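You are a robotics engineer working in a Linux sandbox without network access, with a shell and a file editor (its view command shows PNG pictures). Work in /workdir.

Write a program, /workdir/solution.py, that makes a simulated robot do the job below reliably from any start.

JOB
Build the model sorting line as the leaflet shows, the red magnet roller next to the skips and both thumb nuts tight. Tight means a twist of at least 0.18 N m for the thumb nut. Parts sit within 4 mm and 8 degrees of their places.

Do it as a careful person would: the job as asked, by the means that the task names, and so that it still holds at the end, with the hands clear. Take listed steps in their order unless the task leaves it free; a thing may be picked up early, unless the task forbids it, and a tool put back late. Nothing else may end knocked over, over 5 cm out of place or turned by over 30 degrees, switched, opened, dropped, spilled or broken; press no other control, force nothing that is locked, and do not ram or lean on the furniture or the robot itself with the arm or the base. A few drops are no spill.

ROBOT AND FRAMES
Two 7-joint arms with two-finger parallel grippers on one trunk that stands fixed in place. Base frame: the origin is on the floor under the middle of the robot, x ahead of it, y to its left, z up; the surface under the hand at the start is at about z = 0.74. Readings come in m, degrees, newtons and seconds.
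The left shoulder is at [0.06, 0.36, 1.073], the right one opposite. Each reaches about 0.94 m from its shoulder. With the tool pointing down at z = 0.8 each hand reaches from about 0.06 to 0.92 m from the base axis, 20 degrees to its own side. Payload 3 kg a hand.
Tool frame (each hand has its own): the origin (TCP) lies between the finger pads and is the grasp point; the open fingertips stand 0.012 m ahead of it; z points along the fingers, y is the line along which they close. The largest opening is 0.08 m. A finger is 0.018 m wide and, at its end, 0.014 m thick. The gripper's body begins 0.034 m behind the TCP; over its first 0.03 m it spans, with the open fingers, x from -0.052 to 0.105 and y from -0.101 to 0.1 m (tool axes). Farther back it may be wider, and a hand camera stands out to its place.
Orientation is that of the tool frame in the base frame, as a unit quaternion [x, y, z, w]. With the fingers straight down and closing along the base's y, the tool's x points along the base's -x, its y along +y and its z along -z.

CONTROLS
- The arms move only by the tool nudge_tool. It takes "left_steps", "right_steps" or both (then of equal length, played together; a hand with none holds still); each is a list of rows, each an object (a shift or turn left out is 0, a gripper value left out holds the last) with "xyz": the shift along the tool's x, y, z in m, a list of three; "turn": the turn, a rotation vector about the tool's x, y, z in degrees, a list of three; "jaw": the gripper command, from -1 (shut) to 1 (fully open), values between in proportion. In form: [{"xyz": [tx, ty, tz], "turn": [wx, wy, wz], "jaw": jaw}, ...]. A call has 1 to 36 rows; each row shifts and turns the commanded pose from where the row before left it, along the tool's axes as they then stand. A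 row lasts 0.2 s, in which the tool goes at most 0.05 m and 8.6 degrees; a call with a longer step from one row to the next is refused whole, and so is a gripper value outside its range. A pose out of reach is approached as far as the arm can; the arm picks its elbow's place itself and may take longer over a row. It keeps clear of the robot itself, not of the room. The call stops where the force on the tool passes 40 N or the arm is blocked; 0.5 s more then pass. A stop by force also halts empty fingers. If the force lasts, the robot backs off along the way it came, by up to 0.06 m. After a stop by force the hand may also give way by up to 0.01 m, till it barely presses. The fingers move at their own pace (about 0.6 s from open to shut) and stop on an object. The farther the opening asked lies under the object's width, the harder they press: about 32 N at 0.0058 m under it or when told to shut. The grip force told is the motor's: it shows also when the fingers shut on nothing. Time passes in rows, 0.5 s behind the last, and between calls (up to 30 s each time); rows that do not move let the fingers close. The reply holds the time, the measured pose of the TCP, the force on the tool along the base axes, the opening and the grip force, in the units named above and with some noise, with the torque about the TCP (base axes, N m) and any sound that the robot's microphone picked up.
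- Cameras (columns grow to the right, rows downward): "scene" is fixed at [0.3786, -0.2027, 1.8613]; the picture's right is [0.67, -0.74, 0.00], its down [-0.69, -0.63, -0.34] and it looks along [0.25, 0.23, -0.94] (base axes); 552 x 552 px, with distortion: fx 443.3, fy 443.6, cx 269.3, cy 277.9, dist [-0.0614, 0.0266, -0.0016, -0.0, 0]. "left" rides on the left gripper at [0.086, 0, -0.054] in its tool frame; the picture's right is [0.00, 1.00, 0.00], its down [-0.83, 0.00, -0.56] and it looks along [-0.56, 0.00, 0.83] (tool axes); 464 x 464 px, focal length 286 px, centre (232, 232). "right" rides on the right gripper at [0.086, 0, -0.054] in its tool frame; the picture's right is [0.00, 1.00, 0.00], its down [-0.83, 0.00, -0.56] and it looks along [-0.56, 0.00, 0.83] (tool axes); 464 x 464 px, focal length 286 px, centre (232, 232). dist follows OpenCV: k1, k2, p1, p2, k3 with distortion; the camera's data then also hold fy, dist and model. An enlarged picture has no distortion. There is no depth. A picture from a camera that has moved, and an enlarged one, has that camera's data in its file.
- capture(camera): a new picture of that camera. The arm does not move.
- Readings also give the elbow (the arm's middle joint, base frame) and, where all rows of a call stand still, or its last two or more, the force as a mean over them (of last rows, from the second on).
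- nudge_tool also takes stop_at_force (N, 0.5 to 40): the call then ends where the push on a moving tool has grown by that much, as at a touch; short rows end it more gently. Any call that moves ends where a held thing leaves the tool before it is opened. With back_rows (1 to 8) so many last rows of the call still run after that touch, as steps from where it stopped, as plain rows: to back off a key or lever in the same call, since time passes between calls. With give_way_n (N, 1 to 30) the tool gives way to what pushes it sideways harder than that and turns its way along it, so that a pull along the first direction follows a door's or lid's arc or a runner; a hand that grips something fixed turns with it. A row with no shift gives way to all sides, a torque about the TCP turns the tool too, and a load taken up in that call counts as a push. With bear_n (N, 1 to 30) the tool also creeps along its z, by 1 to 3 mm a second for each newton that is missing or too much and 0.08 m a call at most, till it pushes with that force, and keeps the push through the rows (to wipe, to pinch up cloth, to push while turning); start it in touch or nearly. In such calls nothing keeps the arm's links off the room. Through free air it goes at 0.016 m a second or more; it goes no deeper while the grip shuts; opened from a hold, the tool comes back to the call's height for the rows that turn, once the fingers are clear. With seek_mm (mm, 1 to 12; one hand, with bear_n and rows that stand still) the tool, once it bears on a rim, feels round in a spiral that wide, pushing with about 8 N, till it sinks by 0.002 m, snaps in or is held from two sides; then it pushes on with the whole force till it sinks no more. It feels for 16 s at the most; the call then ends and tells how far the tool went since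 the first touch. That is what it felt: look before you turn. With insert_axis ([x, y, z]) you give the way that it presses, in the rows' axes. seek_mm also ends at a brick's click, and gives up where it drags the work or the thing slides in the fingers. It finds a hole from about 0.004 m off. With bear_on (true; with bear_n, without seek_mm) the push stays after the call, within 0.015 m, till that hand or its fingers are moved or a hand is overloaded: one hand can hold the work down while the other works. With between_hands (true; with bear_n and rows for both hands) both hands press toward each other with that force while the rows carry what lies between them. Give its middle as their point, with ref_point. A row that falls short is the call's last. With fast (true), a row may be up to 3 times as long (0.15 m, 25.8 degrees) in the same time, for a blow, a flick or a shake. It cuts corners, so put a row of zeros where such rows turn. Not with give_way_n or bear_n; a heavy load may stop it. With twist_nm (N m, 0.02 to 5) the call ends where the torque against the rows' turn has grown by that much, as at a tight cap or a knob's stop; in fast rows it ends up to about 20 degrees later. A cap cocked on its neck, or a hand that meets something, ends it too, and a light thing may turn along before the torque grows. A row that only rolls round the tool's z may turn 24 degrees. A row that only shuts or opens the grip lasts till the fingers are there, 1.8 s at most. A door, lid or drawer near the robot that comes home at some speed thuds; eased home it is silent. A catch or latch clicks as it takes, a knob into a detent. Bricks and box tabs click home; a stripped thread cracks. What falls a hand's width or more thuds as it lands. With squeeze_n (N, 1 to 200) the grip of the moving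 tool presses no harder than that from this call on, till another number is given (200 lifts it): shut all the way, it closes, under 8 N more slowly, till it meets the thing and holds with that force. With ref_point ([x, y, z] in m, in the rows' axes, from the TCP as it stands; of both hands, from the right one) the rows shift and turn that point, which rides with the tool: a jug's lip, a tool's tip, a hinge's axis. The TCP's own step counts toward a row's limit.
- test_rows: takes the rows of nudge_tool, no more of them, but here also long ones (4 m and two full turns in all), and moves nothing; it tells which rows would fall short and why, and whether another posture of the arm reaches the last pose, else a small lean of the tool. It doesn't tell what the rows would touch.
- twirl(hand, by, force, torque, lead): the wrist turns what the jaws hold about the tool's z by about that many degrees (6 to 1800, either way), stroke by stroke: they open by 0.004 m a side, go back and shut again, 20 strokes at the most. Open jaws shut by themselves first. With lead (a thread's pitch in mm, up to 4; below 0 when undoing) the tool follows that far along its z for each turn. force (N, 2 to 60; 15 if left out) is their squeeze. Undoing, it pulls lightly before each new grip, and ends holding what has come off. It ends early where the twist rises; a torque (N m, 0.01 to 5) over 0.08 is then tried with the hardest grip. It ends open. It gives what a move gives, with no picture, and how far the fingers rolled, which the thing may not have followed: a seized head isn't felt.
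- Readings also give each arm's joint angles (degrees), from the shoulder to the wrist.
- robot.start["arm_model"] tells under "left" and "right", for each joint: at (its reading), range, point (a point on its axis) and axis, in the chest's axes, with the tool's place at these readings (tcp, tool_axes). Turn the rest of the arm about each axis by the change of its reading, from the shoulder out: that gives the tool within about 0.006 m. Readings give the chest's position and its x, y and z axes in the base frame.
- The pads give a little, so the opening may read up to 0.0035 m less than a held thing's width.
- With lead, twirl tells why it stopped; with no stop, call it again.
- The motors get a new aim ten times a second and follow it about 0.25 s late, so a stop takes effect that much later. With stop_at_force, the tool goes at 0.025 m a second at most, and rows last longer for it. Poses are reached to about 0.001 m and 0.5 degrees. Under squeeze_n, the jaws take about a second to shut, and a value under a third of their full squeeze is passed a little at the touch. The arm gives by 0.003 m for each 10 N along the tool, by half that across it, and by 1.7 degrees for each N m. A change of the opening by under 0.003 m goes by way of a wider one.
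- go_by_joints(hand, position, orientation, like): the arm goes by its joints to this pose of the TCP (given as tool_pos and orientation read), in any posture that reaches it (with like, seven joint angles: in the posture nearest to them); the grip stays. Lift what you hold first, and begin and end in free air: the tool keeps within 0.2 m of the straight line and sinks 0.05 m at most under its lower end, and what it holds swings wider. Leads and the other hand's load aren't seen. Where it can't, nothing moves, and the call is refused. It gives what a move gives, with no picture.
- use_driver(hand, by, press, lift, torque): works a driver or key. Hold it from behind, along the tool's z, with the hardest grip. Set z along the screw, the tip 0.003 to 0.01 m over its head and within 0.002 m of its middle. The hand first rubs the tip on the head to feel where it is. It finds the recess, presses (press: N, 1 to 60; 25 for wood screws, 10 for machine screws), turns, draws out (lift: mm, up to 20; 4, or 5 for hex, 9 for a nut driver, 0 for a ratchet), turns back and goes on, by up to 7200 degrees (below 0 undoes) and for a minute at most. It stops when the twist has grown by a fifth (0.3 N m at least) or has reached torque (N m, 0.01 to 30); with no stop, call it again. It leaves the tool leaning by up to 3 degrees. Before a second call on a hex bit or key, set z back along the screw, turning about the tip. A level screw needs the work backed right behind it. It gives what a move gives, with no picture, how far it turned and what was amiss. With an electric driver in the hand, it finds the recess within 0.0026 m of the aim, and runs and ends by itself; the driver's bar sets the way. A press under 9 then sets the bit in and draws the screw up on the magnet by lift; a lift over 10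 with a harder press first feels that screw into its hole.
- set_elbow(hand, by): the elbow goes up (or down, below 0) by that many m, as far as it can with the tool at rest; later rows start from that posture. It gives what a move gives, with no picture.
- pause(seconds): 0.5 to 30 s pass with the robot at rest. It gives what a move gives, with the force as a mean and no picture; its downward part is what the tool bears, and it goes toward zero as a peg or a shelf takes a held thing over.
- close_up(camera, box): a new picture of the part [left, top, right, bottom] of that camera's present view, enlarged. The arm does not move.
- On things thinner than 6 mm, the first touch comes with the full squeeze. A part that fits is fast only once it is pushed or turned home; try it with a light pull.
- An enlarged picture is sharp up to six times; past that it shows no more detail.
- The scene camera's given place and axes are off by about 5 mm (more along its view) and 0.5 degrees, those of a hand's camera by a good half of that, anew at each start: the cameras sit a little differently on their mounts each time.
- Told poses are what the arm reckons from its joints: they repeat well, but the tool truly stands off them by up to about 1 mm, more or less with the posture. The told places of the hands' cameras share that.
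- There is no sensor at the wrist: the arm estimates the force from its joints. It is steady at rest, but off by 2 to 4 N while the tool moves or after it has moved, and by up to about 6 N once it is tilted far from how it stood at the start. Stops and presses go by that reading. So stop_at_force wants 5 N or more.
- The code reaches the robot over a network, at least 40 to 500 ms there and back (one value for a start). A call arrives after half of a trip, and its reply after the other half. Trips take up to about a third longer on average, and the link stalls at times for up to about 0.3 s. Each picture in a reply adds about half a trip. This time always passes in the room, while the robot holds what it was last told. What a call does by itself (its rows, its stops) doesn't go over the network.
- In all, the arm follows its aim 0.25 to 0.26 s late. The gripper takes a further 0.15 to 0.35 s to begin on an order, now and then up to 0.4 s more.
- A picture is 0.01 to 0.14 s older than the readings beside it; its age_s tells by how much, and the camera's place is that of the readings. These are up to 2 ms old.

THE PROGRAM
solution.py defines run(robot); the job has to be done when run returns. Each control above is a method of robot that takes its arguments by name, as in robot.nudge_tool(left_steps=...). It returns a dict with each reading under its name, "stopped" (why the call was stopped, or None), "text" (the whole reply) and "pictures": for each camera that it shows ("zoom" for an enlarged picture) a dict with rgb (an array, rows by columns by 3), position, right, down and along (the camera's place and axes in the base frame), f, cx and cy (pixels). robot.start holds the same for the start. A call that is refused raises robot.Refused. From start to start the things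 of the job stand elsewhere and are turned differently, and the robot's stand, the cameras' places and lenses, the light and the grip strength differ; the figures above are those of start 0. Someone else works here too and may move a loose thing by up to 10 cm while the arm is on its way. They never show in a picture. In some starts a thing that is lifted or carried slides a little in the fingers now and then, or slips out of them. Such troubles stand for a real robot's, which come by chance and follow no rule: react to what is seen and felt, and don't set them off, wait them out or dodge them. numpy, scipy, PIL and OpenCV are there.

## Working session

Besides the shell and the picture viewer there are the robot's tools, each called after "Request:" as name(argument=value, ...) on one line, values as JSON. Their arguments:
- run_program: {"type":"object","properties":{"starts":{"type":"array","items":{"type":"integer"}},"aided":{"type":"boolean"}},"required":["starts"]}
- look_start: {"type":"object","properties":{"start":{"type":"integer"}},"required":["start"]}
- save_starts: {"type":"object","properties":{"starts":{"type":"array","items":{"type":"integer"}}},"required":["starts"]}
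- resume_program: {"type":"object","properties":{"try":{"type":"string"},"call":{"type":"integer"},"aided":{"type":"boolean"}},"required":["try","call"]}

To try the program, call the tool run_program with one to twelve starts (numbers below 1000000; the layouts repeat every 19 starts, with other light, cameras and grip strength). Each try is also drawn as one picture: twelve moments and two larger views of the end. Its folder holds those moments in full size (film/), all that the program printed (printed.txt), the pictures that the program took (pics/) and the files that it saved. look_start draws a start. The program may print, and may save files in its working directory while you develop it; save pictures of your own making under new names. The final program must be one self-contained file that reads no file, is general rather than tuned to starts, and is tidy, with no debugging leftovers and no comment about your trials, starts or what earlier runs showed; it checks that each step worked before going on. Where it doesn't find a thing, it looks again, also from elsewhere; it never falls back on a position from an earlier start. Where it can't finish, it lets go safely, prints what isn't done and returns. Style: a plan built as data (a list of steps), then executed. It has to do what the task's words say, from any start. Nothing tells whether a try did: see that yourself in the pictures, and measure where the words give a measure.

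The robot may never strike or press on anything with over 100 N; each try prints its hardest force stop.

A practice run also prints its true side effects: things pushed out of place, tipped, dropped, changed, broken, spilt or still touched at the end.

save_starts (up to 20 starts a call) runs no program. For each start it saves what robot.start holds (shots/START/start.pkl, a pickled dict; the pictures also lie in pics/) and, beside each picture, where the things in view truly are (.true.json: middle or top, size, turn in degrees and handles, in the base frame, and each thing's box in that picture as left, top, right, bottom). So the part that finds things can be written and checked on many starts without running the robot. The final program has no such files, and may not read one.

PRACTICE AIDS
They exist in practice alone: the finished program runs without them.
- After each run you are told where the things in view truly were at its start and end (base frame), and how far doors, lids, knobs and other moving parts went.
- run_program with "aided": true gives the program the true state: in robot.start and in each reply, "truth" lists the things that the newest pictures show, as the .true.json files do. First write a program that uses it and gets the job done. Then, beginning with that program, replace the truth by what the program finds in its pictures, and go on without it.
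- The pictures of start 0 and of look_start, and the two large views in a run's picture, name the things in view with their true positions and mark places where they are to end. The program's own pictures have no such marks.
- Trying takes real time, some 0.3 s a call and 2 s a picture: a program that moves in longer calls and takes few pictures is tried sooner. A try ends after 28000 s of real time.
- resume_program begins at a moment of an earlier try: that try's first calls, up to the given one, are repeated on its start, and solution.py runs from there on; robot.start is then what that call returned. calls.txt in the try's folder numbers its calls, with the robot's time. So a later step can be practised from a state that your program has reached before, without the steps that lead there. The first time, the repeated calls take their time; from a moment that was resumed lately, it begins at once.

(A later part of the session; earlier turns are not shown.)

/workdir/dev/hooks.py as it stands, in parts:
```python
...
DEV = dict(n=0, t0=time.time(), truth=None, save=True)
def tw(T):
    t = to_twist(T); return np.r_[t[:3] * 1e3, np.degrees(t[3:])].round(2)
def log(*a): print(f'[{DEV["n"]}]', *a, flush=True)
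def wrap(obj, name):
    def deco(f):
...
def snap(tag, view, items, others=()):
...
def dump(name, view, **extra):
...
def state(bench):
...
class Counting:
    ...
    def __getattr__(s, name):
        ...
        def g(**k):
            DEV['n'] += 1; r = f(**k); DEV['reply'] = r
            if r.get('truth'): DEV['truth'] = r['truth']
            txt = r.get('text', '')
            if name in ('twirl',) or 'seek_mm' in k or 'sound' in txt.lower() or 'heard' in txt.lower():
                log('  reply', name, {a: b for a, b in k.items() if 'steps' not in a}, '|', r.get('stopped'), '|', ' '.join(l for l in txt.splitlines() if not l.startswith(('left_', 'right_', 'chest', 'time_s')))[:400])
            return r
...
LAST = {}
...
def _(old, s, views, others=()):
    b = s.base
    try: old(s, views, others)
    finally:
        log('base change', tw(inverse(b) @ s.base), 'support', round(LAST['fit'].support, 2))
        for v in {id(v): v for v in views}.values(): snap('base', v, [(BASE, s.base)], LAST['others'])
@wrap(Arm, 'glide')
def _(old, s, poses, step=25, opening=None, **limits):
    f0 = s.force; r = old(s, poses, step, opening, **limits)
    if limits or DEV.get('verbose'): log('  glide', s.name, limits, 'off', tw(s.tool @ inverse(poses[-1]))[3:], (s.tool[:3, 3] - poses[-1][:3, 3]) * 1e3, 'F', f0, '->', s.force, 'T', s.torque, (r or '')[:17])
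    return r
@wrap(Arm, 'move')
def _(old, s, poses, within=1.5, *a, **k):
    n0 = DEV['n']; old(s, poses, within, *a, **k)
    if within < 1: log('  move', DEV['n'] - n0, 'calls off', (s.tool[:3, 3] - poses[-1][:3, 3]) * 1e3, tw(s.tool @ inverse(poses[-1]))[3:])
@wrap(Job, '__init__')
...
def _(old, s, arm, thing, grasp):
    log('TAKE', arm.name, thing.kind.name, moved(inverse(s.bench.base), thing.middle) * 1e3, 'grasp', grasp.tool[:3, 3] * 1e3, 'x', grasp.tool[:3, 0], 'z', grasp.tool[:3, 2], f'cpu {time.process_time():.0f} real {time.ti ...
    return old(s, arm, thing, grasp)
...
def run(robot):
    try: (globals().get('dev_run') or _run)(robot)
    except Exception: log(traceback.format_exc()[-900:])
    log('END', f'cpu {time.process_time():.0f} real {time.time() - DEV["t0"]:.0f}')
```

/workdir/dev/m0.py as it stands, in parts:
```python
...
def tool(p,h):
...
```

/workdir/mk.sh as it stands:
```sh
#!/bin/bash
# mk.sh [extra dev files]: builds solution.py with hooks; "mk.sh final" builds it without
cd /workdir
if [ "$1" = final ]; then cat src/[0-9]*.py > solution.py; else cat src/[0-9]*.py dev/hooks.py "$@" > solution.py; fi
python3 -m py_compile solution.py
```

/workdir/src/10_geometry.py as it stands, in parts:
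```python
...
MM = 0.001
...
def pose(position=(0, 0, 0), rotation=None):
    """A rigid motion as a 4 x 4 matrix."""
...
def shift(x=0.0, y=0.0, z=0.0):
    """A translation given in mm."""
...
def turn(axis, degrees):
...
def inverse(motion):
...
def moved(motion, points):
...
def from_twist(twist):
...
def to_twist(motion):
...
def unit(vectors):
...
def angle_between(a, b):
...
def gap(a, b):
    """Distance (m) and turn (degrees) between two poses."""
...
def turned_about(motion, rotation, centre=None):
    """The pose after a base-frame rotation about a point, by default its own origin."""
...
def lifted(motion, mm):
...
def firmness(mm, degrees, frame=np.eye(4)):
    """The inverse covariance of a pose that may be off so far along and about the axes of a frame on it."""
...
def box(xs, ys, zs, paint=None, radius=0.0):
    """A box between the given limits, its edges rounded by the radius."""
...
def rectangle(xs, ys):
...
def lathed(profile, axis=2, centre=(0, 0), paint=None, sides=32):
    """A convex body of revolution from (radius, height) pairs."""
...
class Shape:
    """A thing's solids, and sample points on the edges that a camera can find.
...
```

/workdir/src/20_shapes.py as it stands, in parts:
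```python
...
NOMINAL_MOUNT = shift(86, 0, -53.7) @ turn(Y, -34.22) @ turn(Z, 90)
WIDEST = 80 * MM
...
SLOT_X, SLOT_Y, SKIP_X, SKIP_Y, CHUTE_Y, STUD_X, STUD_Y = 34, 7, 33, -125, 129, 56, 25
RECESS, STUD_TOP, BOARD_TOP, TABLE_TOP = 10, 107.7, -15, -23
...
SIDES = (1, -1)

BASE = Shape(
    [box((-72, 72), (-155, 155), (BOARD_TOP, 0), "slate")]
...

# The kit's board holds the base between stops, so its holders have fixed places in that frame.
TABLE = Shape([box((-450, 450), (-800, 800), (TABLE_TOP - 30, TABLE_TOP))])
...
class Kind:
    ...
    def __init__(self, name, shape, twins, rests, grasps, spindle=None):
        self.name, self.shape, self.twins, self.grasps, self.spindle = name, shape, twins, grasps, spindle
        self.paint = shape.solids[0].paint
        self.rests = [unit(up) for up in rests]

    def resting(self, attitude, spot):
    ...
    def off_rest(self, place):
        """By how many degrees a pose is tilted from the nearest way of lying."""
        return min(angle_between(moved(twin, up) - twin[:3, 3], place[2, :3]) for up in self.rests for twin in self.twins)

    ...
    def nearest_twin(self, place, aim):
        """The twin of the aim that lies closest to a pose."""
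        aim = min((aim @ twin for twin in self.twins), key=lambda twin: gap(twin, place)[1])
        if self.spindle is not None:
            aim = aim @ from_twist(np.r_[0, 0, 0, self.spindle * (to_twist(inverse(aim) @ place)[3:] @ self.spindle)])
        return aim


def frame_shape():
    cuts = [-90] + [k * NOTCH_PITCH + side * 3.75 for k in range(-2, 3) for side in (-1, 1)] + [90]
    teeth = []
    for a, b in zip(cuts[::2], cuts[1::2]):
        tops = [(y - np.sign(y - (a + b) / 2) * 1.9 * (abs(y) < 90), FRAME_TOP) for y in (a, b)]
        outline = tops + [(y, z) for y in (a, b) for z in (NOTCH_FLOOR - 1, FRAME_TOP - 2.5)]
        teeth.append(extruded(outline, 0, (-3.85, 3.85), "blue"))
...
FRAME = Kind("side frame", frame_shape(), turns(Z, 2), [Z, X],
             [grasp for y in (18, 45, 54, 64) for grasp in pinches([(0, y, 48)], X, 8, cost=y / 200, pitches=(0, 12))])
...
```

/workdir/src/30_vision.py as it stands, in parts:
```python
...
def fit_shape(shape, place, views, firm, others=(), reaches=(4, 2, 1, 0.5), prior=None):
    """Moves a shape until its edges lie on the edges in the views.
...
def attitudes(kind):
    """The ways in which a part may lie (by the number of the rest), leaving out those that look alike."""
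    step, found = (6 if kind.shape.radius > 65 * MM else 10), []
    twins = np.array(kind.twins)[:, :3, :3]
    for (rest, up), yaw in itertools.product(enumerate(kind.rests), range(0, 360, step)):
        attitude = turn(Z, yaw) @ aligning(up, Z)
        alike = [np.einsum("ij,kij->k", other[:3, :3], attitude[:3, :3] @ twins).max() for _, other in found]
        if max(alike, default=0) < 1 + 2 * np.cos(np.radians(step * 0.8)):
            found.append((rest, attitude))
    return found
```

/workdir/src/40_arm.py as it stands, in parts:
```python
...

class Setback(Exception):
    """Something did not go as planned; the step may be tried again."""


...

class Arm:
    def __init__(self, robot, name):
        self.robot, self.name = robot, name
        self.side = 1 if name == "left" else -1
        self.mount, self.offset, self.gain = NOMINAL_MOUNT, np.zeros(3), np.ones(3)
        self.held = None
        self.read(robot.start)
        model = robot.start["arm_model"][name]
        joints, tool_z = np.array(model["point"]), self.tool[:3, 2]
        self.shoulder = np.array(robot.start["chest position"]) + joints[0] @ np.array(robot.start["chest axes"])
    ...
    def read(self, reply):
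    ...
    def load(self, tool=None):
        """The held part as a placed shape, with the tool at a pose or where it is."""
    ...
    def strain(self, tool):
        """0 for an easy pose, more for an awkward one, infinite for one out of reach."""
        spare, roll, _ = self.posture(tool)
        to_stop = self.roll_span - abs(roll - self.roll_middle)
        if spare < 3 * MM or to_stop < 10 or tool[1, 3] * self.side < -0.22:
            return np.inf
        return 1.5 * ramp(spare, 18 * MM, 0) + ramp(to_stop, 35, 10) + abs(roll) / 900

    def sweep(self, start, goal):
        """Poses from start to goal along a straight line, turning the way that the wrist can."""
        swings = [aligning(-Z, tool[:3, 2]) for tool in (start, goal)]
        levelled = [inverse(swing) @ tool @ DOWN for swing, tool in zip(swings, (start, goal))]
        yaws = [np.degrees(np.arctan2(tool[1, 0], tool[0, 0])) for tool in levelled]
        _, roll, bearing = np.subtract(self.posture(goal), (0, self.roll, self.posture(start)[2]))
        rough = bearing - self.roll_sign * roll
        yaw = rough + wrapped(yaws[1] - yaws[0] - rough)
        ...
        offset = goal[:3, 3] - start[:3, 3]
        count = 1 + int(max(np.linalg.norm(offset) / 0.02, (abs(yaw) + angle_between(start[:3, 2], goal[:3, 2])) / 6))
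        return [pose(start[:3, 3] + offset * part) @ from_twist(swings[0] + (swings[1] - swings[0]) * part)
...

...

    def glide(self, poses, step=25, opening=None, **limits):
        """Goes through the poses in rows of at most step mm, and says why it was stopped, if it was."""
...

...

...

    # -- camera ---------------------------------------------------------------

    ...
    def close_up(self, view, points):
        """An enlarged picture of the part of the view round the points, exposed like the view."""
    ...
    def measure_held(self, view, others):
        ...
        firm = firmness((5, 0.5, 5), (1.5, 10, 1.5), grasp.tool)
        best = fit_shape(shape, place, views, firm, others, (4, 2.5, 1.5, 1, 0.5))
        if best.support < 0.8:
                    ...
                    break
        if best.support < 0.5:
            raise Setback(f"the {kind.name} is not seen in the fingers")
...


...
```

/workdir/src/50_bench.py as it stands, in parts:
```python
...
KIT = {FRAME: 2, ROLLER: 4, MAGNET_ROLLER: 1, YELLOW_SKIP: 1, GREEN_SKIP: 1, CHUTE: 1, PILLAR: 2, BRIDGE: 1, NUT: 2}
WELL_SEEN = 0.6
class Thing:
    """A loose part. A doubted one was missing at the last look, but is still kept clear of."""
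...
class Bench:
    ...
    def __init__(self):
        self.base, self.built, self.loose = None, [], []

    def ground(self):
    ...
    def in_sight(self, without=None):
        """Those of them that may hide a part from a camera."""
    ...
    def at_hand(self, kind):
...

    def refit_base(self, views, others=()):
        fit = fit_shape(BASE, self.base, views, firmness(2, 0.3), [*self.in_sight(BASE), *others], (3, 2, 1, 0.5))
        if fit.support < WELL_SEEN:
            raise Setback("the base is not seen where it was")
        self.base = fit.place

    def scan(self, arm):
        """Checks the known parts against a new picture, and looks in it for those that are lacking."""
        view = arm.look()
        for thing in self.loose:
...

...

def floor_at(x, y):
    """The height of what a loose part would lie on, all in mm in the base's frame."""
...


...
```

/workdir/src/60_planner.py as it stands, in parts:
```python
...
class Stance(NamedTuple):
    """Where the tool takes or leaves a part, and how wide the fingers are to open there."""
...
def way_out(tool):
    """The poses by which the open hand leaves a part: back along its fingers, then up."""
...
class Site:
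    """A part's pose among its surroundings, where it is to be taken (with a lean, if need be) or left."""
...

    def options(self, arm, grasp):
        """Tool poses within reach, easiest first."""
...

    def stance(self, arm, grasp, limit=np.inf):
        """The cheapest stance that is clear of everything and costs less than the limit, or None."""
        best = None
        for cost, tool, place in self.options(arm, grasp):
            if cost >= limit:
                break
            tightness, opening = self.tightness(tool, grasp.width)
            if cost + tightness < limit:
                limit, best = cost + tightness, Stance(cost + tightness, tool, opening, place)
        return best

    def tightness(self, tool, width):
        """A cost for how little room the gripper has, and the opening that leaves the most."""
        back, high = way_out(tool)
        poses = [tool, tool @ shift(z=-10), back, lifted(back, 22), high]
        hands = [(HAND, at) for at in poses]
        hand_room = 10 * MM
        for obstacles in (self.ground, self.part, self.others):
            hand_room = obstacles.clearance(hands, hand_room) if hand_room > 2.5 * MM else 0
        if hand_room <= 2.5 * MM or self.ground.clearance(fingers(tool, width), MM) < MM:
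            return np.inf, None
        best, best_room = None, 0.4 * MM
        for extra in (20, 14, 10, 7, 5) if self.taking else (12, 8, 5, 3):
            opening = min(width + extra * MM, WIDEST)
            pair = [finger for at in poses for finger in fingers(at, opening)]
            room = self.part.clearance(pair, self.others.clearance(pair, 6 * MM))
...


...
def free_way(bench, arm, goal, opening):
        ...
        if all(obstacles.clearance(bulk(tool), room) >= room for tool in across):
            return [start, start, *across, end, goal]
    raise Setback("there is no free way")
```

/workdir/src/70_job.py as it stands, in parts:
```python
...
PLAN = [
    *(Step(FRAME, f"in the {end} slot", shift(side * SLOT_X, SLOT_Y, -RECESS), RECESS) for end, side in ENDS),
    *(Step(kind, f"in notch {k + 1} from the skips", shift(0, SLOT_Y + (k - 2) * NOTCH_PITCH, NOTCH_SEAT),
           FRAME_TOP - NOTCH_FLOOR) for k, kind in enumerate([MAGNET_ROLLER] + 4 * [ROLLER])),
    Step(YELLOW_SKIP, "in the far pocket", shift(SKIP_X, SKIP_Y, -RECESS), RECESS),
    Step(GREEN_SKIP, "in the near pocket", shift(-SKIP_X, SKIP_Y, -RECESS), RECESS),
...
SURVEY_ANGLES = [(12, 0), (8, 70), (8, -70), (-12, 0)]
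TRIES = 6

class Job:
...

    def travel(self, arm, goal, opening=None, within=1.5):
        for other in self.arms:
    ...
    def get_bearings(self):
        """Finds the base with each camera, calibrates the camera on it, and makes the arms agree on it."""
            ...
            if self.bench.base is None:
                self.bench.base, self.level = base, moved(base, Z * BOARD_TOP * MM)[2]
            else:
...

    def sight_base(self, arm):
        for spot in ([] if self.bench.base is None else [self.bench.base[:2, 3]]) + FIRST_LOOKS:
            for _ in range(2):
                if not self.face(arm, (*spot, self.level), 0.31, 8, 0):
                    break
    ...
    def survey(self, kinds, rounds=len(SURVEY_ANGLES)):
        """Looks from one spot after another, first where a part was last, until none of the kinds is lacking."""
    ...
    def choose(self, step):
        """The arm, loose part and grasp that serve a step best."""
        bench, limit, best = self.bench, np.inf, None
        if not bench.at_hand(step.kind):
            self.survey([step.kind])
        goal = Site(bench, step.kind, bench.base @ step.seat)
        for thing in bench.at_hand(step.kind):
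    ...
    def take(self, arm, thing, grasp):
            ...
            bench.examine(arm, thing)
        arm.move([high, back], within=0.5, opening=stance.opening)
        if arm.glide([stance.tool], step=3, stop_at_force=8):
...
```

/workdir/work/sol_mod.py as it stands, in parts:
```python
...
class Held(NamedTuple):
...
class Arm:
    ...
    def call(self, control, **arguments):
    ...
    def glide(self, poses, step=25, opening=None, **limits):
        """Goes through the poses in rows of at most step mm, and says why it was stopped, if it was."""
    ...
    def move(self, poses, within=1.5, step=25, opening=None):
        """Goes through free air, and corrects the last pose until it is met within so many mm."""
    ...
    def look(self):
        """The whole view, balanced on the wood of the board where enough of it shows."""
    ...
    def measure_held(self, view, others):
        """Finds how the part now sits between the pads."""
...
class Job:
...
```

View /workdir/work/a.png

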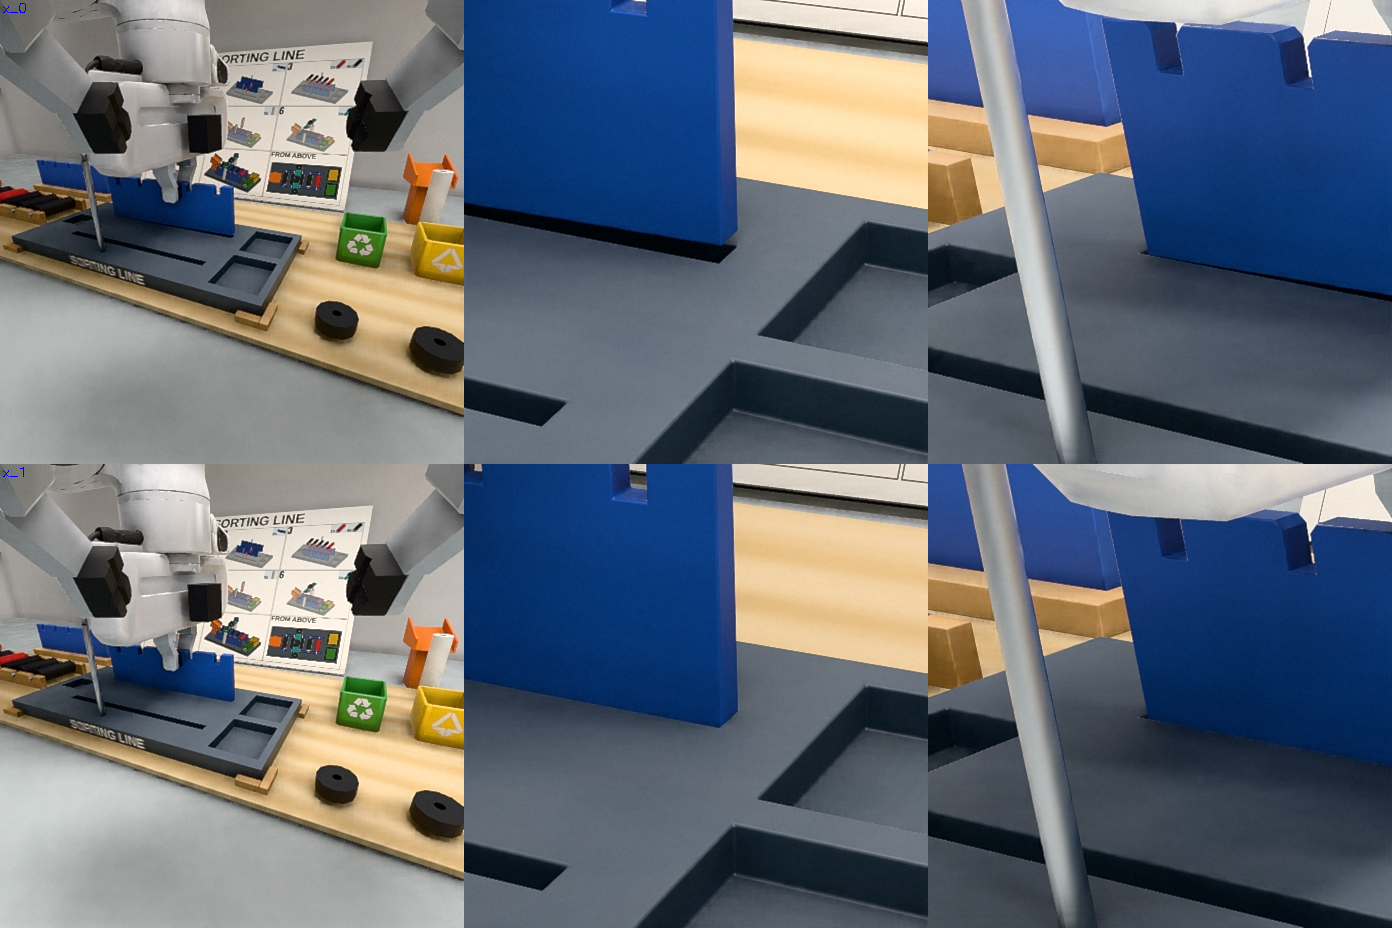

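```bash
cd /workdir && cat > dev/r_x.py <<'E'
def dev_run(robot):
    job = Job(robot); R, Lf = job.arms
    Lf.held = Held(FRAME, [x for x in FRAME.grasps if np.allclose(x.tool[:3,3],(0,.018,.048)) and x.tool[1,0]<-.99][0])
    Lf.mount = NOMINAL_MOUNT @ from_twist(np.r_[np.array([0.65,1.71,-1.75])*MM, np.radians([0.18,0.02,0.04])])
    home = Lf.tool
    def held():
        Lf.measure_held(Lf.look(), [])
    job.bench.base = pose((.6,-.017,.7635)); held()
    for off, yaw in (((0, -1.5), 0), ((1.2, 0), 0), ((-1, 1.5), 0), ((0.5, 0.5), 0.6), ((2, 2), -0.4)):
        Lf.move([lifted(home, 3), turned_about(shift(*off, -1) @ home, turn(Z, yaw))], within=0.4)
        t0 = DEV['reply']['time_s']
        r = Lf.call('nudge_tool', left_steps=[{}, {}, {}], bear_n=8, seek_mm=4)
        log(off, yaw, 'end', (Lf.tool[:3, 3] - home[:3, 3]) * 1e3, Lf.force, r['time_s'] - t0)
        Lf.glide([lifted(Lf.tool, 16)], step=4); held()
E
./mk.sh dev/r_x.py
```

```text
(no output)
```

Request:
resume_program(try="runs/010_start5", call=54)

```text
start 5: the program ran to its end; ended at 165 s after 35 calls; force stops 0; side effects: line side1 is still touched; picture: runs/014_start5/film.png
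truly, at the start (base frame, m): side frame middle [0.722, 0.275, 0.779], turned -90.0 degrees; pillar middle [0.765, -0.31, 0.79], turned -90.0 degrees; green skip middle [0.68, -0.235, 0.768], turned -90.0 degrees; side frame middle [0.778, 0.275, 0.779], turned -90.0 degrees; pillar middle [0.765, -0.37, 0.79], turned -90.0 degrees; yellow skip middle [0.68, -0.31, 0.768], turned -90.0 degrees; roller middle [0.625, 0.354, 0.762], turned -90.0 degrees; roller middle [0.625, 0.274, 0.762], turned -90.0 degrees; roller middle [0.625, 0.234, 0.762], turned -90.0 degrees; roller middle [0.625, 0.194, 0.762], turned -90.0 degrees; magnet roller middle [0.625, 0.314, 0.762], turned -90.0 degrees; feed chute middle [0.842, -0.31, 0.79], turned -171.0 degrees; camera bridge middle [0.645, -0.377, 0.767], turned -90.0 degrees; thumb nut middle [0.543, -0.225, 0.756], turned -151.0 degrees; thumb nut middle [0.541, -0.288, 0.756], turned -35.0 degrees; orange t-shirt middle [0.604, 0.557, 0.77], its own corners (two of the hem, then the upper outer ends) [[0.636, 0.568, 0.748], [0.61, 0.575, 0.741], [0.546, 0.643, 0.741], [0.631, 0.457, 0.742]], the middle of its top edge [0.56, 0.54, 0.742], 22% lying open
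truly, at the end (base frame, m): side frame middle [0.722, 0.275, 0.779], turned -90.0 degrees; pillar middle [0.765, -0.31, 0.79], turned -90.0 degrees; green skip middle [0.68, -0.235, 0.768], turned -90.0 degrees; side frame middle [0.635, -0.009, 0.798], turned -90.0 degrees; pillar middle [0.765, -0.37, 0.79], turned -90.0 degrees; yellow skip middle [0.68, -0.31, 0.768], turned -90.0 degrees; roller middle [0.625, 0.354, 0.762], turned -90.0 degrees; roller middle [0.625, 0.274, 0.762], turned -90.0 degrees; roller middle [0.625, 0.234, 0.762], turned -90.0 degrees; magnet roller middle [0.625, 0.314, 0.762], turned -90.0 degrees; feed chute middle [0.842, -0.31, 0.79], turned -171.0 degrees; camera bridge middle [0.645, -0.377, 0.767], turned -90.0 degrees; thumb nut middle [0.543, -0.225, 0.756], turned -151.0 degrees; thumb nut middle [0.541, -0.288, 0.756], turned -35.0 degrees; sorting line base middle [0.601, -0.016, 0.809], turned -90.0 degrees; sorting line board middle [0.66, -0.01, 0.753], turned -90.0 degrees
ening 0.0078
[11]   move 3 calls off [-0.2 -0.2  0.2] [-0.16  0.16 -0.33]
[12]   reply nudge_tool {'bear_n': 8, 'seek_mm': 4} | stopped in row 3 (left hand): it sank and bears again, or is held from two sides; the commanded pose is now the measured one | left joints allow a turn about the tool's z of: [180.0, -200.0] the left tool went since the first touch: [-0.0018, -0.0005, -0.0055] stopped in row 3 (left hand): it sank and bears again, or is held from two sides; the commanded pose is now the measured one
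[12] (1.2, 0) 0 end [ -0.8   0.3 -11.2] [ 0.1 -1.   0.7] 3.4000000000000057
[14] held side frame change(tool) [-0.01  0.   -0.08  0.22  0.07 -0.15] support 0.98 opening 0.0078
[18]   move 4 calls off [ 0.1 -0.4  0. ] [0.24 0.24 0.16]
[19]   reply nudge_tool {'bear_n': 8, 'seek_mm': 4} | None | left joints allow a turn about the tool's z of: [180.0, -200.0] the left tool went since the first touch: [0.0025, 0.0001, -0.0005]
[19] (-1, 1.5) 0 end [  2.2   0.5 -11.9] [-10.4   4.1   9. ] 17.69999999999999
[21] held side frame change(tool) [ 0.05 -0.02 -0.4   0.25  1.04 -0.01] support 0.96 opening 0.0078
[25]   move 4 calls off [-0.4  0.7  0.4] [-0.09 -0.24  0.37]
[26]   reply nudge_tool {'bear_n': 8, 'seek_mm': 4} | stopped in row 3 (left hand): it sank and bears again, or is held from two sides; the commanded pose is now the measured one | left joints allow a turn about the tool's z of: [180.0, -200.0] the left tool went since the first touch: [-0.0006, 0.0001, -0.0081] stopped in row 3 (left hand): it sank and bears again, or is held from two sides; the commanded pose is now the measured one
[26] (0.5, 0.5) 0.6 end [ -0.1   0.2 -11.9] [ 0.7 -1.1  1.8] 3.299999999999983
[28] held side frame change(tool) [ 0.01  0.02 -0.   -0.36  0.03  0.13] support 0.97 opening 0.0078
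[32]   move 4 calls off [ 0.   0.5 -0.4] [ 0.09  0.57 -0.17]
[33]   reply nudge_tool {'bear_n': 8, 'seek_mm': 4} | stopped in row 3 (left hand): it sank and bears again, or is held from two sides; the commanded pose is now the measured one | left joints allow a turn about the tool's z of: [180.0, -200.0] the left tool went since the first touch: [-0.0007, -0.0001, -0.0084] stopped in row 3 (left hand): it sank and bears again, or is held from two sides; the commanded pose is now the measured one
[33] (2, 2) -0.4 end [  0.9   1.5 -12.2] [ 0.5 -2.4  1.1] 3.799999999999983
[35] held side frame change(tool) [-0.07 -0.01 -0.01  0.06  0.48  0.04] support 0.97 opening 0.0078
[35] END cpu 3 real 213
```

```bash
cd /workdir && grep -v move runs/014_start5/printed.txt | cut -c1-420 | sed 's/left joints allow.*\]//'
```

```text
[1] held side frame change(tool) [ 0.45 -0.04  0.1   0.5  -0.27 -0.15] support 0.94 opening 0.0078
[6]   reply nudge_tool {'bear_n': 8, 'seek_mm': 4} | stopped in row 3 (left hand): it sank and bears again, or is held from two sides; the commanded pose is now the measured one |  stopped in row 3 (left hand): it sank and bears again, or is held from two sides; the commanded pose is now
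[6] (0, -1.5) 0 end [ -0.8   0.5 -11.4] [ 0.3 -1.7  1.4] 5.799999999999997
[8] held side frame change(tool) [-0.02 -0.   -0.12 -0.07 -0.88 -0.  ] support 0.97 opening 0.0078
[12]   reply nudge_tool {'bear_n': 8, 'seek_mm': 4} | stopped in row 3 (left hand): it sank and bears again, or is held from two sides; the commanded pose is now the measured one |  stopped in row 3 (left hand): it sank and bears again, or is held from two sides; the commanded pose is n
[12] (1.2, 0) 0 end [ -0.8   0.3 -11.2] [ 0.1 -1.   0.7] 3.4000000000000057
[14] held side frame change(tool) [-0.01  0.   -0.08  0.22  0.07 -0.15] support 0.98 opening 0.0078
[19]   reply nudge_tool {'bear_n': 8, 'seek_mm': 4} | None | 
[19] (-1, 1.5) 0 end [  2.2   0.5 -11.9] [-10.4   4.1   9. ] 17.69999999999999
[21] held side frame change(tool) [ 0.05 -0.02 -0.4   0.25  1.04 -0.01] support 0.96 opening 0.0078
[26]   reply nudge_tool {'bear_n': 8, 'seek_mm': 4} | stopped in row 3 (left hand): it sank and bears again, or is held from two sides; the commanded pose is now the measured one |  stopped in row 3 (left hand): it sank and bears again, or is held from two sides; the commanded pose is no
[26] (0.5, 0.5) 0.6 end [ -0.1   0.2 -11.9] [ 0.7 -1.1  1.8] 3.299999999999983
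[28] held side frame change(tool) [ 0.01  0.02 -0.   -0.36  0.03  0.13] support 0.97 opening 0.0078
[33]   reply nudge_tool {'bear_n': 8, 'seek_mm': 4} | stopped in row 3 (left hand): it sank and bears again, or is held from two sides; the commanded pose is now the measured one |  stopped in row 3 (left hand): it sank and bears again, or is held from two sides; the commanded pose is n
[33] (2, 2) -0.4 end [  0.9   1.5 -12.2] [ 0.5 -2.4  1.1] 3.799999999999983
[35] held side frame change(tool) [-0.07 -0.01 -0.01  0.06  0.48  0.04] support 0.97 opening 0.0078
[35] END cpu 3 real 213
```

```bash
cd /workdir && python3 - <<'E'
p='src/20_shapes.py'; s=open(p).read()
a=s.index('BASE = Shape('); b=s.index("# The kit's board holds")
s=s[:a]+'''RECESSES = {(0, CHUTE_Y): (15.55, 15.55), **{(side * SLOT_X, SLOT_Y): (4.5, 90.6) for side in SIDES},
            **{(side * SKIP_X, SKIP_Y): (28, 23) for side in SIDES}}


@functools.cache
def base_shape(filled=()):
    """The base, without the rims of the recesses that are filled."""
    studs = [lathed([(3, 0), (3, STUD_TOP - 1.5), (1.7, STUD_TOP)], centre=(side * STUD_X, STUD_Y), paint="steel", sides=24)
             for side in SIDES]
    rims = [(rectangle((-a, a), (-b, b)) + centre, 0, 1) for centre, (a, b) in RECESSES.items() if centre not in filled]
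    return Shape([box((-72, 72), (-155, 155), (BOARD_TOP, 0), "slate"), *studs], rims, spacing=2.5 * MM)


BASE = base_shape()

'''+s[b:]
s=s.replace('''        self.rests = [unit(up) for up in rests]
''','''        self.rests = [unit(up) for up in rests]
''')
s=s.replace("self.name, self.shape, self.twins, self.grasps, self.spindle = name, shape, twins, grasps, spindle","self.name, self.shape, self.twins, self.grasps, self.spindle = name, shape, np.array(twins), grasps, spindle")
s=s.replace('''        return min(angle_between(moved(twin, up) - twin[:3, 3], place[2, :3]) for up in self.rests for twin in self.twins)''','''        ups = np.vstack([self.twins[:, :3, :3] @ up for up in self.rests])
        return angle_between(ups[np.argmax(ups @ place[2, :3])], place[2, :3])''')
s=s.replace('''        aim = min((aim @ twin for twin in self.twins), key=lambda twin: gap(twin, place)[1])
''','''        twins = aim @ self.twins
        aim = twins[np.einsum("kij,ij->k", twins[:, :3, :3], place[:3, :3]).argmax()]
''')
s=s.replace('''        return aim


def frame_shape''','''        return aim

    def off_seat(self, place, seat):
        """How far (m) and by how many degrees a pose is from a seat."""
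        seat = self.nearest_twin(place, seat)
        return np.linalg.norm(moved(place, self.shape.centre) - moved(seat, self.shape.centre)), gap(place, seat)[1]


def frame_shape''')
open(p,'w').write(s)

p='src/30_vision.py'; s=open(p).read()
s=s.replace("    twins = np.array(kind.twins)[:, :3, :3]\n","    twins = kind.twins[:, :3, :3]\n")
open(p,'w').write(s)

p='src/40_arm.py'; s=open(p).read()
a=s.index('    def glide('); b=s.index('    # -- camera')
s=s[:a]+'''    def nudge(self, rows, **limits):
        """Runs the rows, and says why they were stopped, if they were."""
        for first in range(0, len(rows), 36):
            reply = self.call("nudge_tool", **{f"{self.name}_steps": rows[first:first + 36]}, **limits)
            if self.held and self.opening < max(self.held.grasp.width - 6 * MM, self.held.grasp.width / 3):
                kind, self.held = self.held.kind, None
                raise Setback(f"the {kind.name} slipped out of the fingers")
            if reply["stopped"]:
                return reply["stopped"]
        return None

    def glide(self, poses, step=30, opening=None, **limits):
        """Goes through the poses in rows of at most step mm, and says why it was stopped, if it was."""
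        rows, here = [], self.tool
        for goal in poses:
            distance, angle = gap(here, goal)
            count = 1 + int(max(distance / (step * MM), angle / min(8.4, step)))
            start, twist = here, to_twist(inverse(here) @ goal)
            for part in np.arange(1, count + 1) / count:
                there = start @ from_twist(twist * part)
                row, here = to_twist(inverse(here) @ there), there
                rows.append({"xyz": row[:3].tolist(), "turn": np.degrees(row[3:]).tolist()})
        if opening is not None:
            rows[0]["jaw"] = jaw(opening)
        return self.nudge([*rows, {}], **limits)

    def move(self, poses, within=2.0, step=30, opening=None):
        """Goes through free air, and corrects the last pose until it is met within so many mm."""
        for _ in range(3):
            stopped = self.glide(poses, step, opening)
            if stopped:
                raise Setback(f"the {self.name} arm was stopped: {stopped}")
            poses, opening = poses[-1:], None
            distance, angle = gap(self.tool, poses[0])
            if distance < within * MM and angle < within:
                return
        if distance > max(within, 5) * MM or angle > 4:
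            raise Setback(f"the {self.name} arm does not reach its pose")

    def set_jaws(self, opening):
        self.nudge([{"jaw": jaw(opening)}, {}])

    def let_go(self, opening):
        self.held = None
        self.set_jaws(opening)

    def press(self, force, **search):
        """Bears straight down with a force."""
        return self.nudge([{}] * 6, bear_n=force, insert_axis=(-self.tool[2, :3]).tolist(), **search)

'''+s[b:]
a=s.index('        best = fit_shape(shape, place, views, firm, others, (4, 2.5'); b=s.index('        if best.support < 0.5:')
s=s[:a]+'''        best = None
        for pitch, x, z in SLIDES:
            slid = self.tool @ shift(x, 0, z) @ turn(Y, pitch) @ inverse(grasp.tool)
            fit = fit_shape(shape, slid, views, firm, others, (4, 2.5, 1.5, 1, 0.5))
            if best is None or fit.evidence > best.evidence + 8 * MM:
                best = fit
            if best.support > 0.95 or (best.support > 0.75 and pitch):
                break
'''+s[b:]
s=s.replace('''class Setback(Exception):''','''# How a part may have turned (degrees) and slid (mm along the tool's x and z) between the pads.
SLIDES = [(pitch, x, z) for pitch in (0, -7, 7, -16, 16, -28, 28) for x, z in ((0, 0), (0, 4), (-4, 1), (4, 1), (0, 9))]


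class Setback(Exception):''')
s=s.replace('''class Arm:
''','''def jaw(opening):
    return min(1.0, 2 * opening / WIDEST - 1)


class Arm:
''')
s=s.replace("count = 1 + int(max(np.linalg.norm(offset) / 0.02, (abs(yaw) + angle_between(start[:3, 2], goal[:3, 2])) / 6))","count = 1 + int(max(np.linalg.norm(offset) / 0.029, (abs(yaw) + angle_between(start[:3, 2], goal[:3, 2])) / 8.3))")
open(p,'w').write(s)

p='src/50_bench.py'; s=open(p).read()
s=s.replace("        self.base, self.built, self.loose = None, [], []\n","        self.base, self.first_base, self.built, self.loose = None, None, [], []\n")
a=s.index('    def refit_base'); b=s.index('    def scan')
s=s[:a]+'''    def refit_base(self, views, others=()):
        """Measures the base again; it has a little play between its stops."""
        shape = base_shape(tuple(tuple(np.round(seat[:2, 3] / MM)) for _, seat in self.built if seat[2, 3] < 0))
        fit = fit_shape(shape, self.base, views, firmness((1, 1, 0.4), (0.1, 0.1, 0.4)),
                        [*self.in_sight(BASE), *others], (3, 2, 1, 0.5), self.first_base)
        if fit.support > WELL_SEEN:
            self.base = fit.place

'''+s[b:]
s=s.replace('''def floor_at(''','''    def sight(self, view, kind, starts):
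        """The best fit of a part from several starting poses, in an enlargement of the view."""
        close = view.arm.close_up(view, np.vstack([moved(start, kind.shape.corners) for start in starts]))
        firm = firmness(2, 2, pose(kind.shape.centre))
        return max((fit_shape(kind.shape, start, [close], firm, self.in_sight()) for start in starts),
                   key=lambda fit: fit.evidence)


def floor_at(''').replace('was")\n\n\n    def sight','was")\n\n    def sight')
open(p,'w').write(s)

p='src/60_planner.py'; s=open(p).read()
a=s.index('    def options('); b=s.index('    def tightness')
s=s[:a]+'''    def stance(self, arm, grasp, limit=np.inf):
        """The cheapest stance that is within reach, clear of everything and costs less than the limit, or None."""
        best, places = None, self.place @ self.kind.twins
        tools = places @ grasp.tool
        tilts = np.degrees(np.arccos(np.clip(-tools[:, 2, 2], -1, 1)))
        turning = np.degrees(np.arccos(np.clip(tools[:, :3, 0] @ arm.tool[:3, 0], -1, 1)))
        costs = tilts / 45 + turning / 900
        for index in np.argsort(costs):
            if tilts[index] > 62 or costs[index] >= limit or tools[index, 1, 3] * arm.side < -ACROSS:
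                continue
            for lean in (0, 3, 6, 9, 13) if self.taking else (0,):
                tool = tools[index]
                if lean:
                    tool = turned_about(tool, turn(np.cross(tool[:3, 3] - arm.shoulder, Z), lean), np.r_[tool[:2, 3], self.foot])
                strain = arm.strain(tool)
                if costs[index] + lean / 8 + strain < limit:
                    tightness, opening = self.tightness(tool, grasp.width)
                    cost = costs[index] + lean / 8 + strain + tightness
                    if cost < limit:
                        limit, best = cost, Stance(cost, tool, opening, places[index])
                if strain < 0.3:
                    break
        return best

'''+s[b:]
s=s.replace("return [start, start, *across, end, goal]","return [start, start, *across, goal]")
open(p,'w').write(s)
p='src/40_arm.py'; s=open(p).read()
s=s.replace("tool[1, 3] * self.side < -0.22","tool[1, 3] * self.side < -ACROSS")
s=s.replace("# How a part may have turned","ACROSS = 0.22  # how far (m) a hand may reach over to the other side\n\n# How a part may have turned")
open(p,'w').write(s)

p='src/70_job.py'; s=open(p).read()
s=s.replace("self.bench.base, self.level = base, moved(base, Z * BOARD_TOP * MM)[2]","self.bench.base = self.bench.first_base = base\n                self.level = moved(base, Z * BOARD_TOP * MM)[2]")
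s=s.replace("def travel(self, arm, goal, opening=None, within=1.5):","def travel(self, arm, goal, opening=None, within=4):")
a=s.index('        arm.move([high, back], within=0.5')
s=s[:a]+'''        arm.move([high, back], within=3, opening=stance.opening)
        arm.move([stance.tool @ shift(z=-17)], within=1.2)
        if arm.glide([stance.tool], step=4, stop_at_force=9):
            arm.glide([back, high])
            raise Setback(f"the fingers met something on their way to the {kind.name}")
        arm.set_jaws(0)
        if not -4.5 * MM < arm.opening - grasp.width < 2.5 * MM or arm.opening < MM:
            arm.set_jaws(stance.opening)
            arm.glide([back, high])
            raise Setback(f"the fingers did not close on the {kind.name}")
        bench.loose.remove(thing)
        arm.held = Held(kind, grasp)
        arm.glide([lifted(arm.tool, mm) for mm in (3, 7, 12, 20, 35, 50)])
        arm.measure_held(arm.look(), bench.in_sight())

    # -- setting in -----------------------------------------------------------

    def seating(self, arm, step):
        kind, grasp = arm.held
        stance = Site(self.bench, kind, self.bench.base @ step.seat).stance(arm, grasp)
        if stance is None:
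            raise Setback(f"the {kind.name} sits wrong in the fingers")
        return stance

    def aim(self, arm, step):
        """Brings the part over its holder, measures both in one view, and returns the stance that seats it."""
        bench = self.bench
        self.travel(arm, lifted(self.seating(arm, step).tool, step.depth + 22))
        view = arm.look()
        arm.measure_held(view, bench.in_sight())
        holder = moved(bench.base @ lifted(step.seat, step.depth), step.kind.shape.corners * (1, 1, 0))
        bench.refit_base([view, arm.close_up(view, holder)], arm.load())
        return self.seating(arm, step)

    def lower(self, arm, step, stance):
        """Lowers the part into its holder, feeling for the way in where it is blocked."""
        def above_seat():
            (_, place), = arm.load()
            return (place[2, 3] - self.bench.base[2, 3] - step.seat[2, 3]) / MM

        def target(height):
            """The seating pose at a height, shifted so that the part's foot is right in spite of the wrist's lag."""
            (_, place), = arm.load()
            lag = (arm.tool[:3, :3] - stance.tool[:3, :3]) @ moved(inverse(stance.tool), stance.place[:3, 3])
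            return pose(-lag * (1, 1, 0) / 2) @ lifted(stance.tool, height)

        arm.move([lifted(stance.tool, step.depth + 9)], step=10)
        arm.move([target(step.depth + 3)], within=1, step=3)
        for height, pace in ((step.depth - 7, 2), (6, 5), (-1.5, 2)):
            if above_seat() < height + 1 or (height > 0 and step.depth < 15):
                continue
            blocked = arm.glide([target(height)], step=pace, stop_at_force=8)
            for search in ({}, {"seek_mm": 3}):
                if blocked and above_seat() > max(height, 0) + 2.2:
                    arm.press(8, **search)
            if above_seat() > max(height, 0) + 2.2:
                arm.glide([lifted(arm.tool, step.depth + 12 - above_seat())], step=5)
                raise Setback(f"the {step.kind.name} does not go in")

    def set_in(self, arm, step):
        stance = self.aim(arm, step)
        self.lower(arm, step, stance)
        (_, place), = arm.load()
        arm.let_go(stance.opening)
        back, high = way_out(arm.tool)
        arm.glide([back], step=8)
        arm.move([high], within=5)
        self.confirm(arm, step, place)

    def confirm(self, arm, step, place):
        """Checks by eye that the part stays in its seat with the hand clear."""
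        bench, kind = self.bench, step.kind
        seat = bench.base @ step.seat
        fit = bench.sight(arm.look(), kind, [kind.nearest_twin(place, seat), place, lifted(place, 4)])
        bench.loose.append(Thing(kind, fit.place))
        bench.loose[-1].doubted = fit.support < 0.5
        if not self.adopt(step):
            raise Setback(f"the {kind.name} is not seen {step.where}")

    def adopt(self, step):
        """Counts a loose part that sits in the step's seat as built."""
        bench = self.bench
        for thing in bench.at_hand(step.kind):
            distance, angle = step.kind.off_seat(thing.place, bench.base @ step.seat)
            if distance < 3 * MM and angle < 4:
                bench.loose.remove(thing)
                bench.built.append((step.kind, step.seat))
                return True
        return False

    def do(self, step):
        for _ in range(TRIES):
            try:
                arm = next((arm for arm in self.arms if arm.held), None)
                if arm is None:
                    if not self.bench.at_hand(step.kind):
                        self.survey([step.kind])
                    if self.adopt(step):
                        return
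                    arm, thing, grasp = self.choose(step)
                    self.take(arm, thing, grasp)
                return self.set_in(arm, step)
            except Setback as setback:
                print(setback)
        raise Setback("gave up")


def run(robot):
    job = Job(robot)
    job.get_bearings()
    job.survey(KIT, rounds=1)
    for step in PLAN[:13]:
        job.do(step)
'''
s=s.replace('''        if not bench.at_hand(step.kind):
            self.survey([step.kind])
        goal = Site''','''        goal = Site''')
s=s.replace("TRIES = 6","TRIES = 3")
s=s.replace('''            (_, place), = arm.load()
            lag =''','''            lag =''')
open(p,'w').write(s)

p='dev/hooks.py'; s=open(p).read()
s=s.replace("@wrap(Arm, 'glide')","""@wrap(Bench, 'sight')
def _(old, s, view, kind, starts):
    f = old(s, view, kind, starts); v = LAST['views'][0]
    log('sight', kind.name, 'off', (moved(f.place, kind.shape.centre) - moved(starts[0], kind.shape.centre)) * 1e3, round(kind.off_seat(f.place, starts[0])[1], 1), 'support', round(f.support, 2))
    dump(snap('sight', v, [(kind.shape, f.place)], s.in_sight()), v, state=state(s), starts=starts, kind=kind.name)
    return f
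@wrap(Arm, 'press')
def _(old, s, force, **k):
    t = s.tool; r = old(s, force, **k); log('  press', k, (s.tool[:3, 3] - t[:3, 3]) * 1e3, s.force, (r or '')[30:70]); return r
@wrap(Arm, 'glide')""")
s=s.replace("or 'seek_mm' in k ","")
s=s.replace("for v in {id(v): v for v in views}.values(): snap('base', v, [(BASE, s.base)], LAST['others'])","for v in {id(v): v for v in views}.values(): dump(snap('base', v, [(LAST['shape'], LAST['fit'].place)], LAST['others']), v, state=state(s), first=s.first_base, before=b, held=v.arm.held and (v.arm.held.kind.name, v.arm.held.grasp.tool))")
s=s.replace("log('base change', tw(inverse(b) @ s.base)","log('base', tw(inverse(s.first_base) @ LAST['fit'].place)")
s=s.replace("DEV['n'] += 1; r = f(**k); DEV['reply'] = r","DEV['n'] += 1; r = f(**k); DEV['reply'] = r; DEV['time'] = r.get('time_s', DEV.get('time'))").replace('{DEV["reply"].get("time_s")}','{DEV["time"]}')
s=s.replace("def _(old, s, poses, step=25, opening=None, **limits):","def _(old, s, poses, step=30, opening=None, **limits):").replace("def _(old, s, poses, within=1.5, *a, **k):","def _(old, s, poses, within=2.0, *a, **k):").replace("if within < 1: log","if within <= 1: log")
s=s.replace("log('  glide', s.name, limits, 'off', tw(s.tool @ inverse(poses[-1]))[3:], (s.tool[:3, 3] - poses[-1][:3, 3]) * 1e3, 'F', f0, '->', s.force, 'T', s.torque, (r or '')[:17])","log('  glide off', (s.tool[:3, 3] - poses[-1][:3, 3]) * 1e3, tw(s.tool @ inverse(poses[-1]))[3:], 'dF', s.force - f0, (r or '')[:17])")
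s=s.replace("""    log('END',""","""    print('.' * 1500); log('END',""")
s=s.replace("def log(*a): print(f'[{DEV[\"n\"]}]', *a, flush=True)","def log(*a):\n    with open('log.txt', 'a') as f: print(f'[{DEV[\"n\"]}]', *a, file=f)")
s=s.replace("""    print('.' * 1500); log('END',""","""    log('END',""")
open(p,'w').write(s)
E
./mk.sh
```

```text
(no output)
```

Request:
run_program(starts=[5,3])

```text
start 5: the program ran to its end; ended at 113 s after 73 calls; force stops 0; side effects: none; picture: runs/015_start5/film.png
truly, at the start (base frame, m): side frame middle [0.722, 0.275, 0.779], turned -90.0 degrees; pillar middle [0.765, -0.31, 0.79], turned -90.0 degrees; green skip middle [0.68, -0.235, 0.768], turned -90.0 degrees; side frame middle [0.778, 0.275, 0.779], turned -90.0 degrees; pillar middle [0.765, -0.37, 0.79], turned -90.0 degrees; yellow skip middle [0.68, -0.31, 0.768], turned -90.0 degrees; roller middle [0.625, 0.354, 0.762], turned -90.0 degrees; roller middle [0.625, 0.274, 0.762], turned -90.0 degrees; roller middle [0.625, 0.234, 0.762], turned -90.0 degrees; roller middle [0.625, 0.194, 0.762], turned -90.0 degrees; magnet roller middle [0.625, 0.314, 0.762], turned -90.0 degrees; feed chute middle [0.842, -0.31, 0.79], turned -171.0 degrees; camera bridge middle [0.645, -0.377, 0.767], turned -90.0 degrees; thumb nut middle [0.543, -0.225, 0.756], turned -151.0 degrees; thumb nut middle [0.541, -0.288, 0.756], turned -35.0 degrees; orange t-shirt middle [0.604, 0.557, 0.77], its own corners (two of the hem, then the upper outer ends) [[0.636, 0.568, 0.748], [0.61, 0.575, 0.741], [0.546, 0.643, 0.741], [0.631, 0.457, 0.742]], the middle of its top edge [0.56, 0.54, 0.742], 22% lying open
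truly, at the end (base frame, m): side frame middle [0.566, -0.01, 0.782], turned -90.0 degrees; pillar middle [0.765, -0.31, 0.79], turned -90.0 degrees; green skip middle [0.68, -0.235, 0.768], turned -90.0 degrees; side frame middle [0.634, -0.01, 0.782], turned -90.0 degrees; pillar middle [0.765, -0.37, 0.79], turned -90.0 degrees; yellow skip middle [0.68, -0.31, 0.768], turned -90.0 degrees; roller middle [0.625, 0.354, 0.762], turned -90.0 degrees; roller middle [0.625, 0.274, 0.762], turned -90.0 degrees; roller middle [0.625, 0.234, 0.762], turned -90.0 degrees; roller middle [0.625, 0.194, 0.762], turned -90.0 degrees; magnet roller middle [0.625, 0.314, 0.762], turned -90.0 degrees; feed chute middle [0.842, -0.31, 0.79], turned -171.0 degrees; camera bridge middle [0.645, -0.377, 0.767], turned -90.0 degrees; thumb nut middle [0.543, -0.225, 0.756], turned -151.0 degrees; thumb nut middle [0.541, -0.288, 0.756], turned -35.0 degrees; sorting line base middle [0.6, -0.017, 0.809], turned -90.0 degrees
no red magnet roller can be taken
no red magnet roller can be taken
no red magnet roller can be taken

start 3: the program ran to its end; ended at 290 s after 158 calls; force stops 0; side effects: line roller1 is still touched; picture: runs/015_start3/film.png
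truly, at the start (base frame, m): side frame middle [0.722, 0.325, 0.779], turned -90.0 degrees; pillar middle [0.765, -0.26, 0.79], turned -90.0 degrees; green skip middle [0.721, -0.109, 0.768], turned -155.0 degrees; side frame middle [0.778, 0.325, 0.779], turned -90.0 degrees; pillar middle [0.765, -0.32, 0.79], turned -90.0 degrees; yellow skip middle [0.662, -0.206, 0.768], turned 50.0 degrees; roller middle [0.625, 0.404, 0.762], turned -90.0 degrees; roller middle [0.625, 0.324, 0.762], turned -90.0 degrees; roller middle [0.625, 0.284, 0.762], turned -90.0 degrees; roller middle [0.625, 0.244, 0.762], turned -90.0 degrees; magnet roller middle [0.625, 0.364, 0.762], turned -90.0 degrees; feed chute middle [0.761, -0.387, 0.79], turned -98.0 degrees; camera bridge middle [0.496, -0.203, 0.757], turned 150.0 degrees; thumb nut middle [0.6, -0.185, 0.756], turned -90.0 degrees; thumb nut middle [0.6, -0.255, 0.756], turned -90.0 degrees; orange t-shirt middle [0.604, 0.607, 0.77], its own corners (two of the hem, then the upper outer ends) [[0.636, 0.618, 0.748], [0.61, 0.625, 0.741], [0.546, 0.693, 0.741], [0.631, 0.507, 0.742]], the middle of its top edge [0.56, 0.59, 0.742], 22% lying open
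truly, at the end (base frame, m): side frame middle [0.629, 0.023, 0.782], turned -104.0 degrees; pillar middle [0.685, -0.298, 0.79], turned -105.0 degrees; green skip middle [0.677, -0.14, 0.768], turned -169.0 degrees; side frame middle [0.56, 0.04, 0.782], turned -104.0 degrees; pillar middle [0.671, -0.356, 0.79], turned -104.0 degrees; yellow skip middle [0.595, -0.221, 0.768], turned 36.0 degrees; roller middle [0.588, -0.004, 0.802], turned -103.0 degrees; roller middle [0.599, 0.034, 0.821], turned 88.0 degrees; roller middle [0.678, 0.265, 0.762], turned -104.0 degrees; magnet roller middle [0.581, -0.039, 0.802], turned -104.0 degrees; feed chute middle [0.743, -0.426, 0.79], turned -93.0 degrees; camera bridge middle [0.438, -0.185, 0.756], turned 158.0 degrees; thumb nut middle [0.541, -0.186, 0.756], turned -104.0 degrees; thumb nut middle [0.524, -0.253, 0.756], turned -104.0 degrees; sorting line base middle [0.592, 0.025, 0.809], turned -104.0 degrees; sorting line board middle [0.653, 0.019, 0.753], turned -103.0 degrees
the left arm was stopped: stopped in row 15 (left hand): the arm was blocked (hand on something outside); the commanded pose is now the measured one
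the black roller does not go in
the black roller does not go in
```

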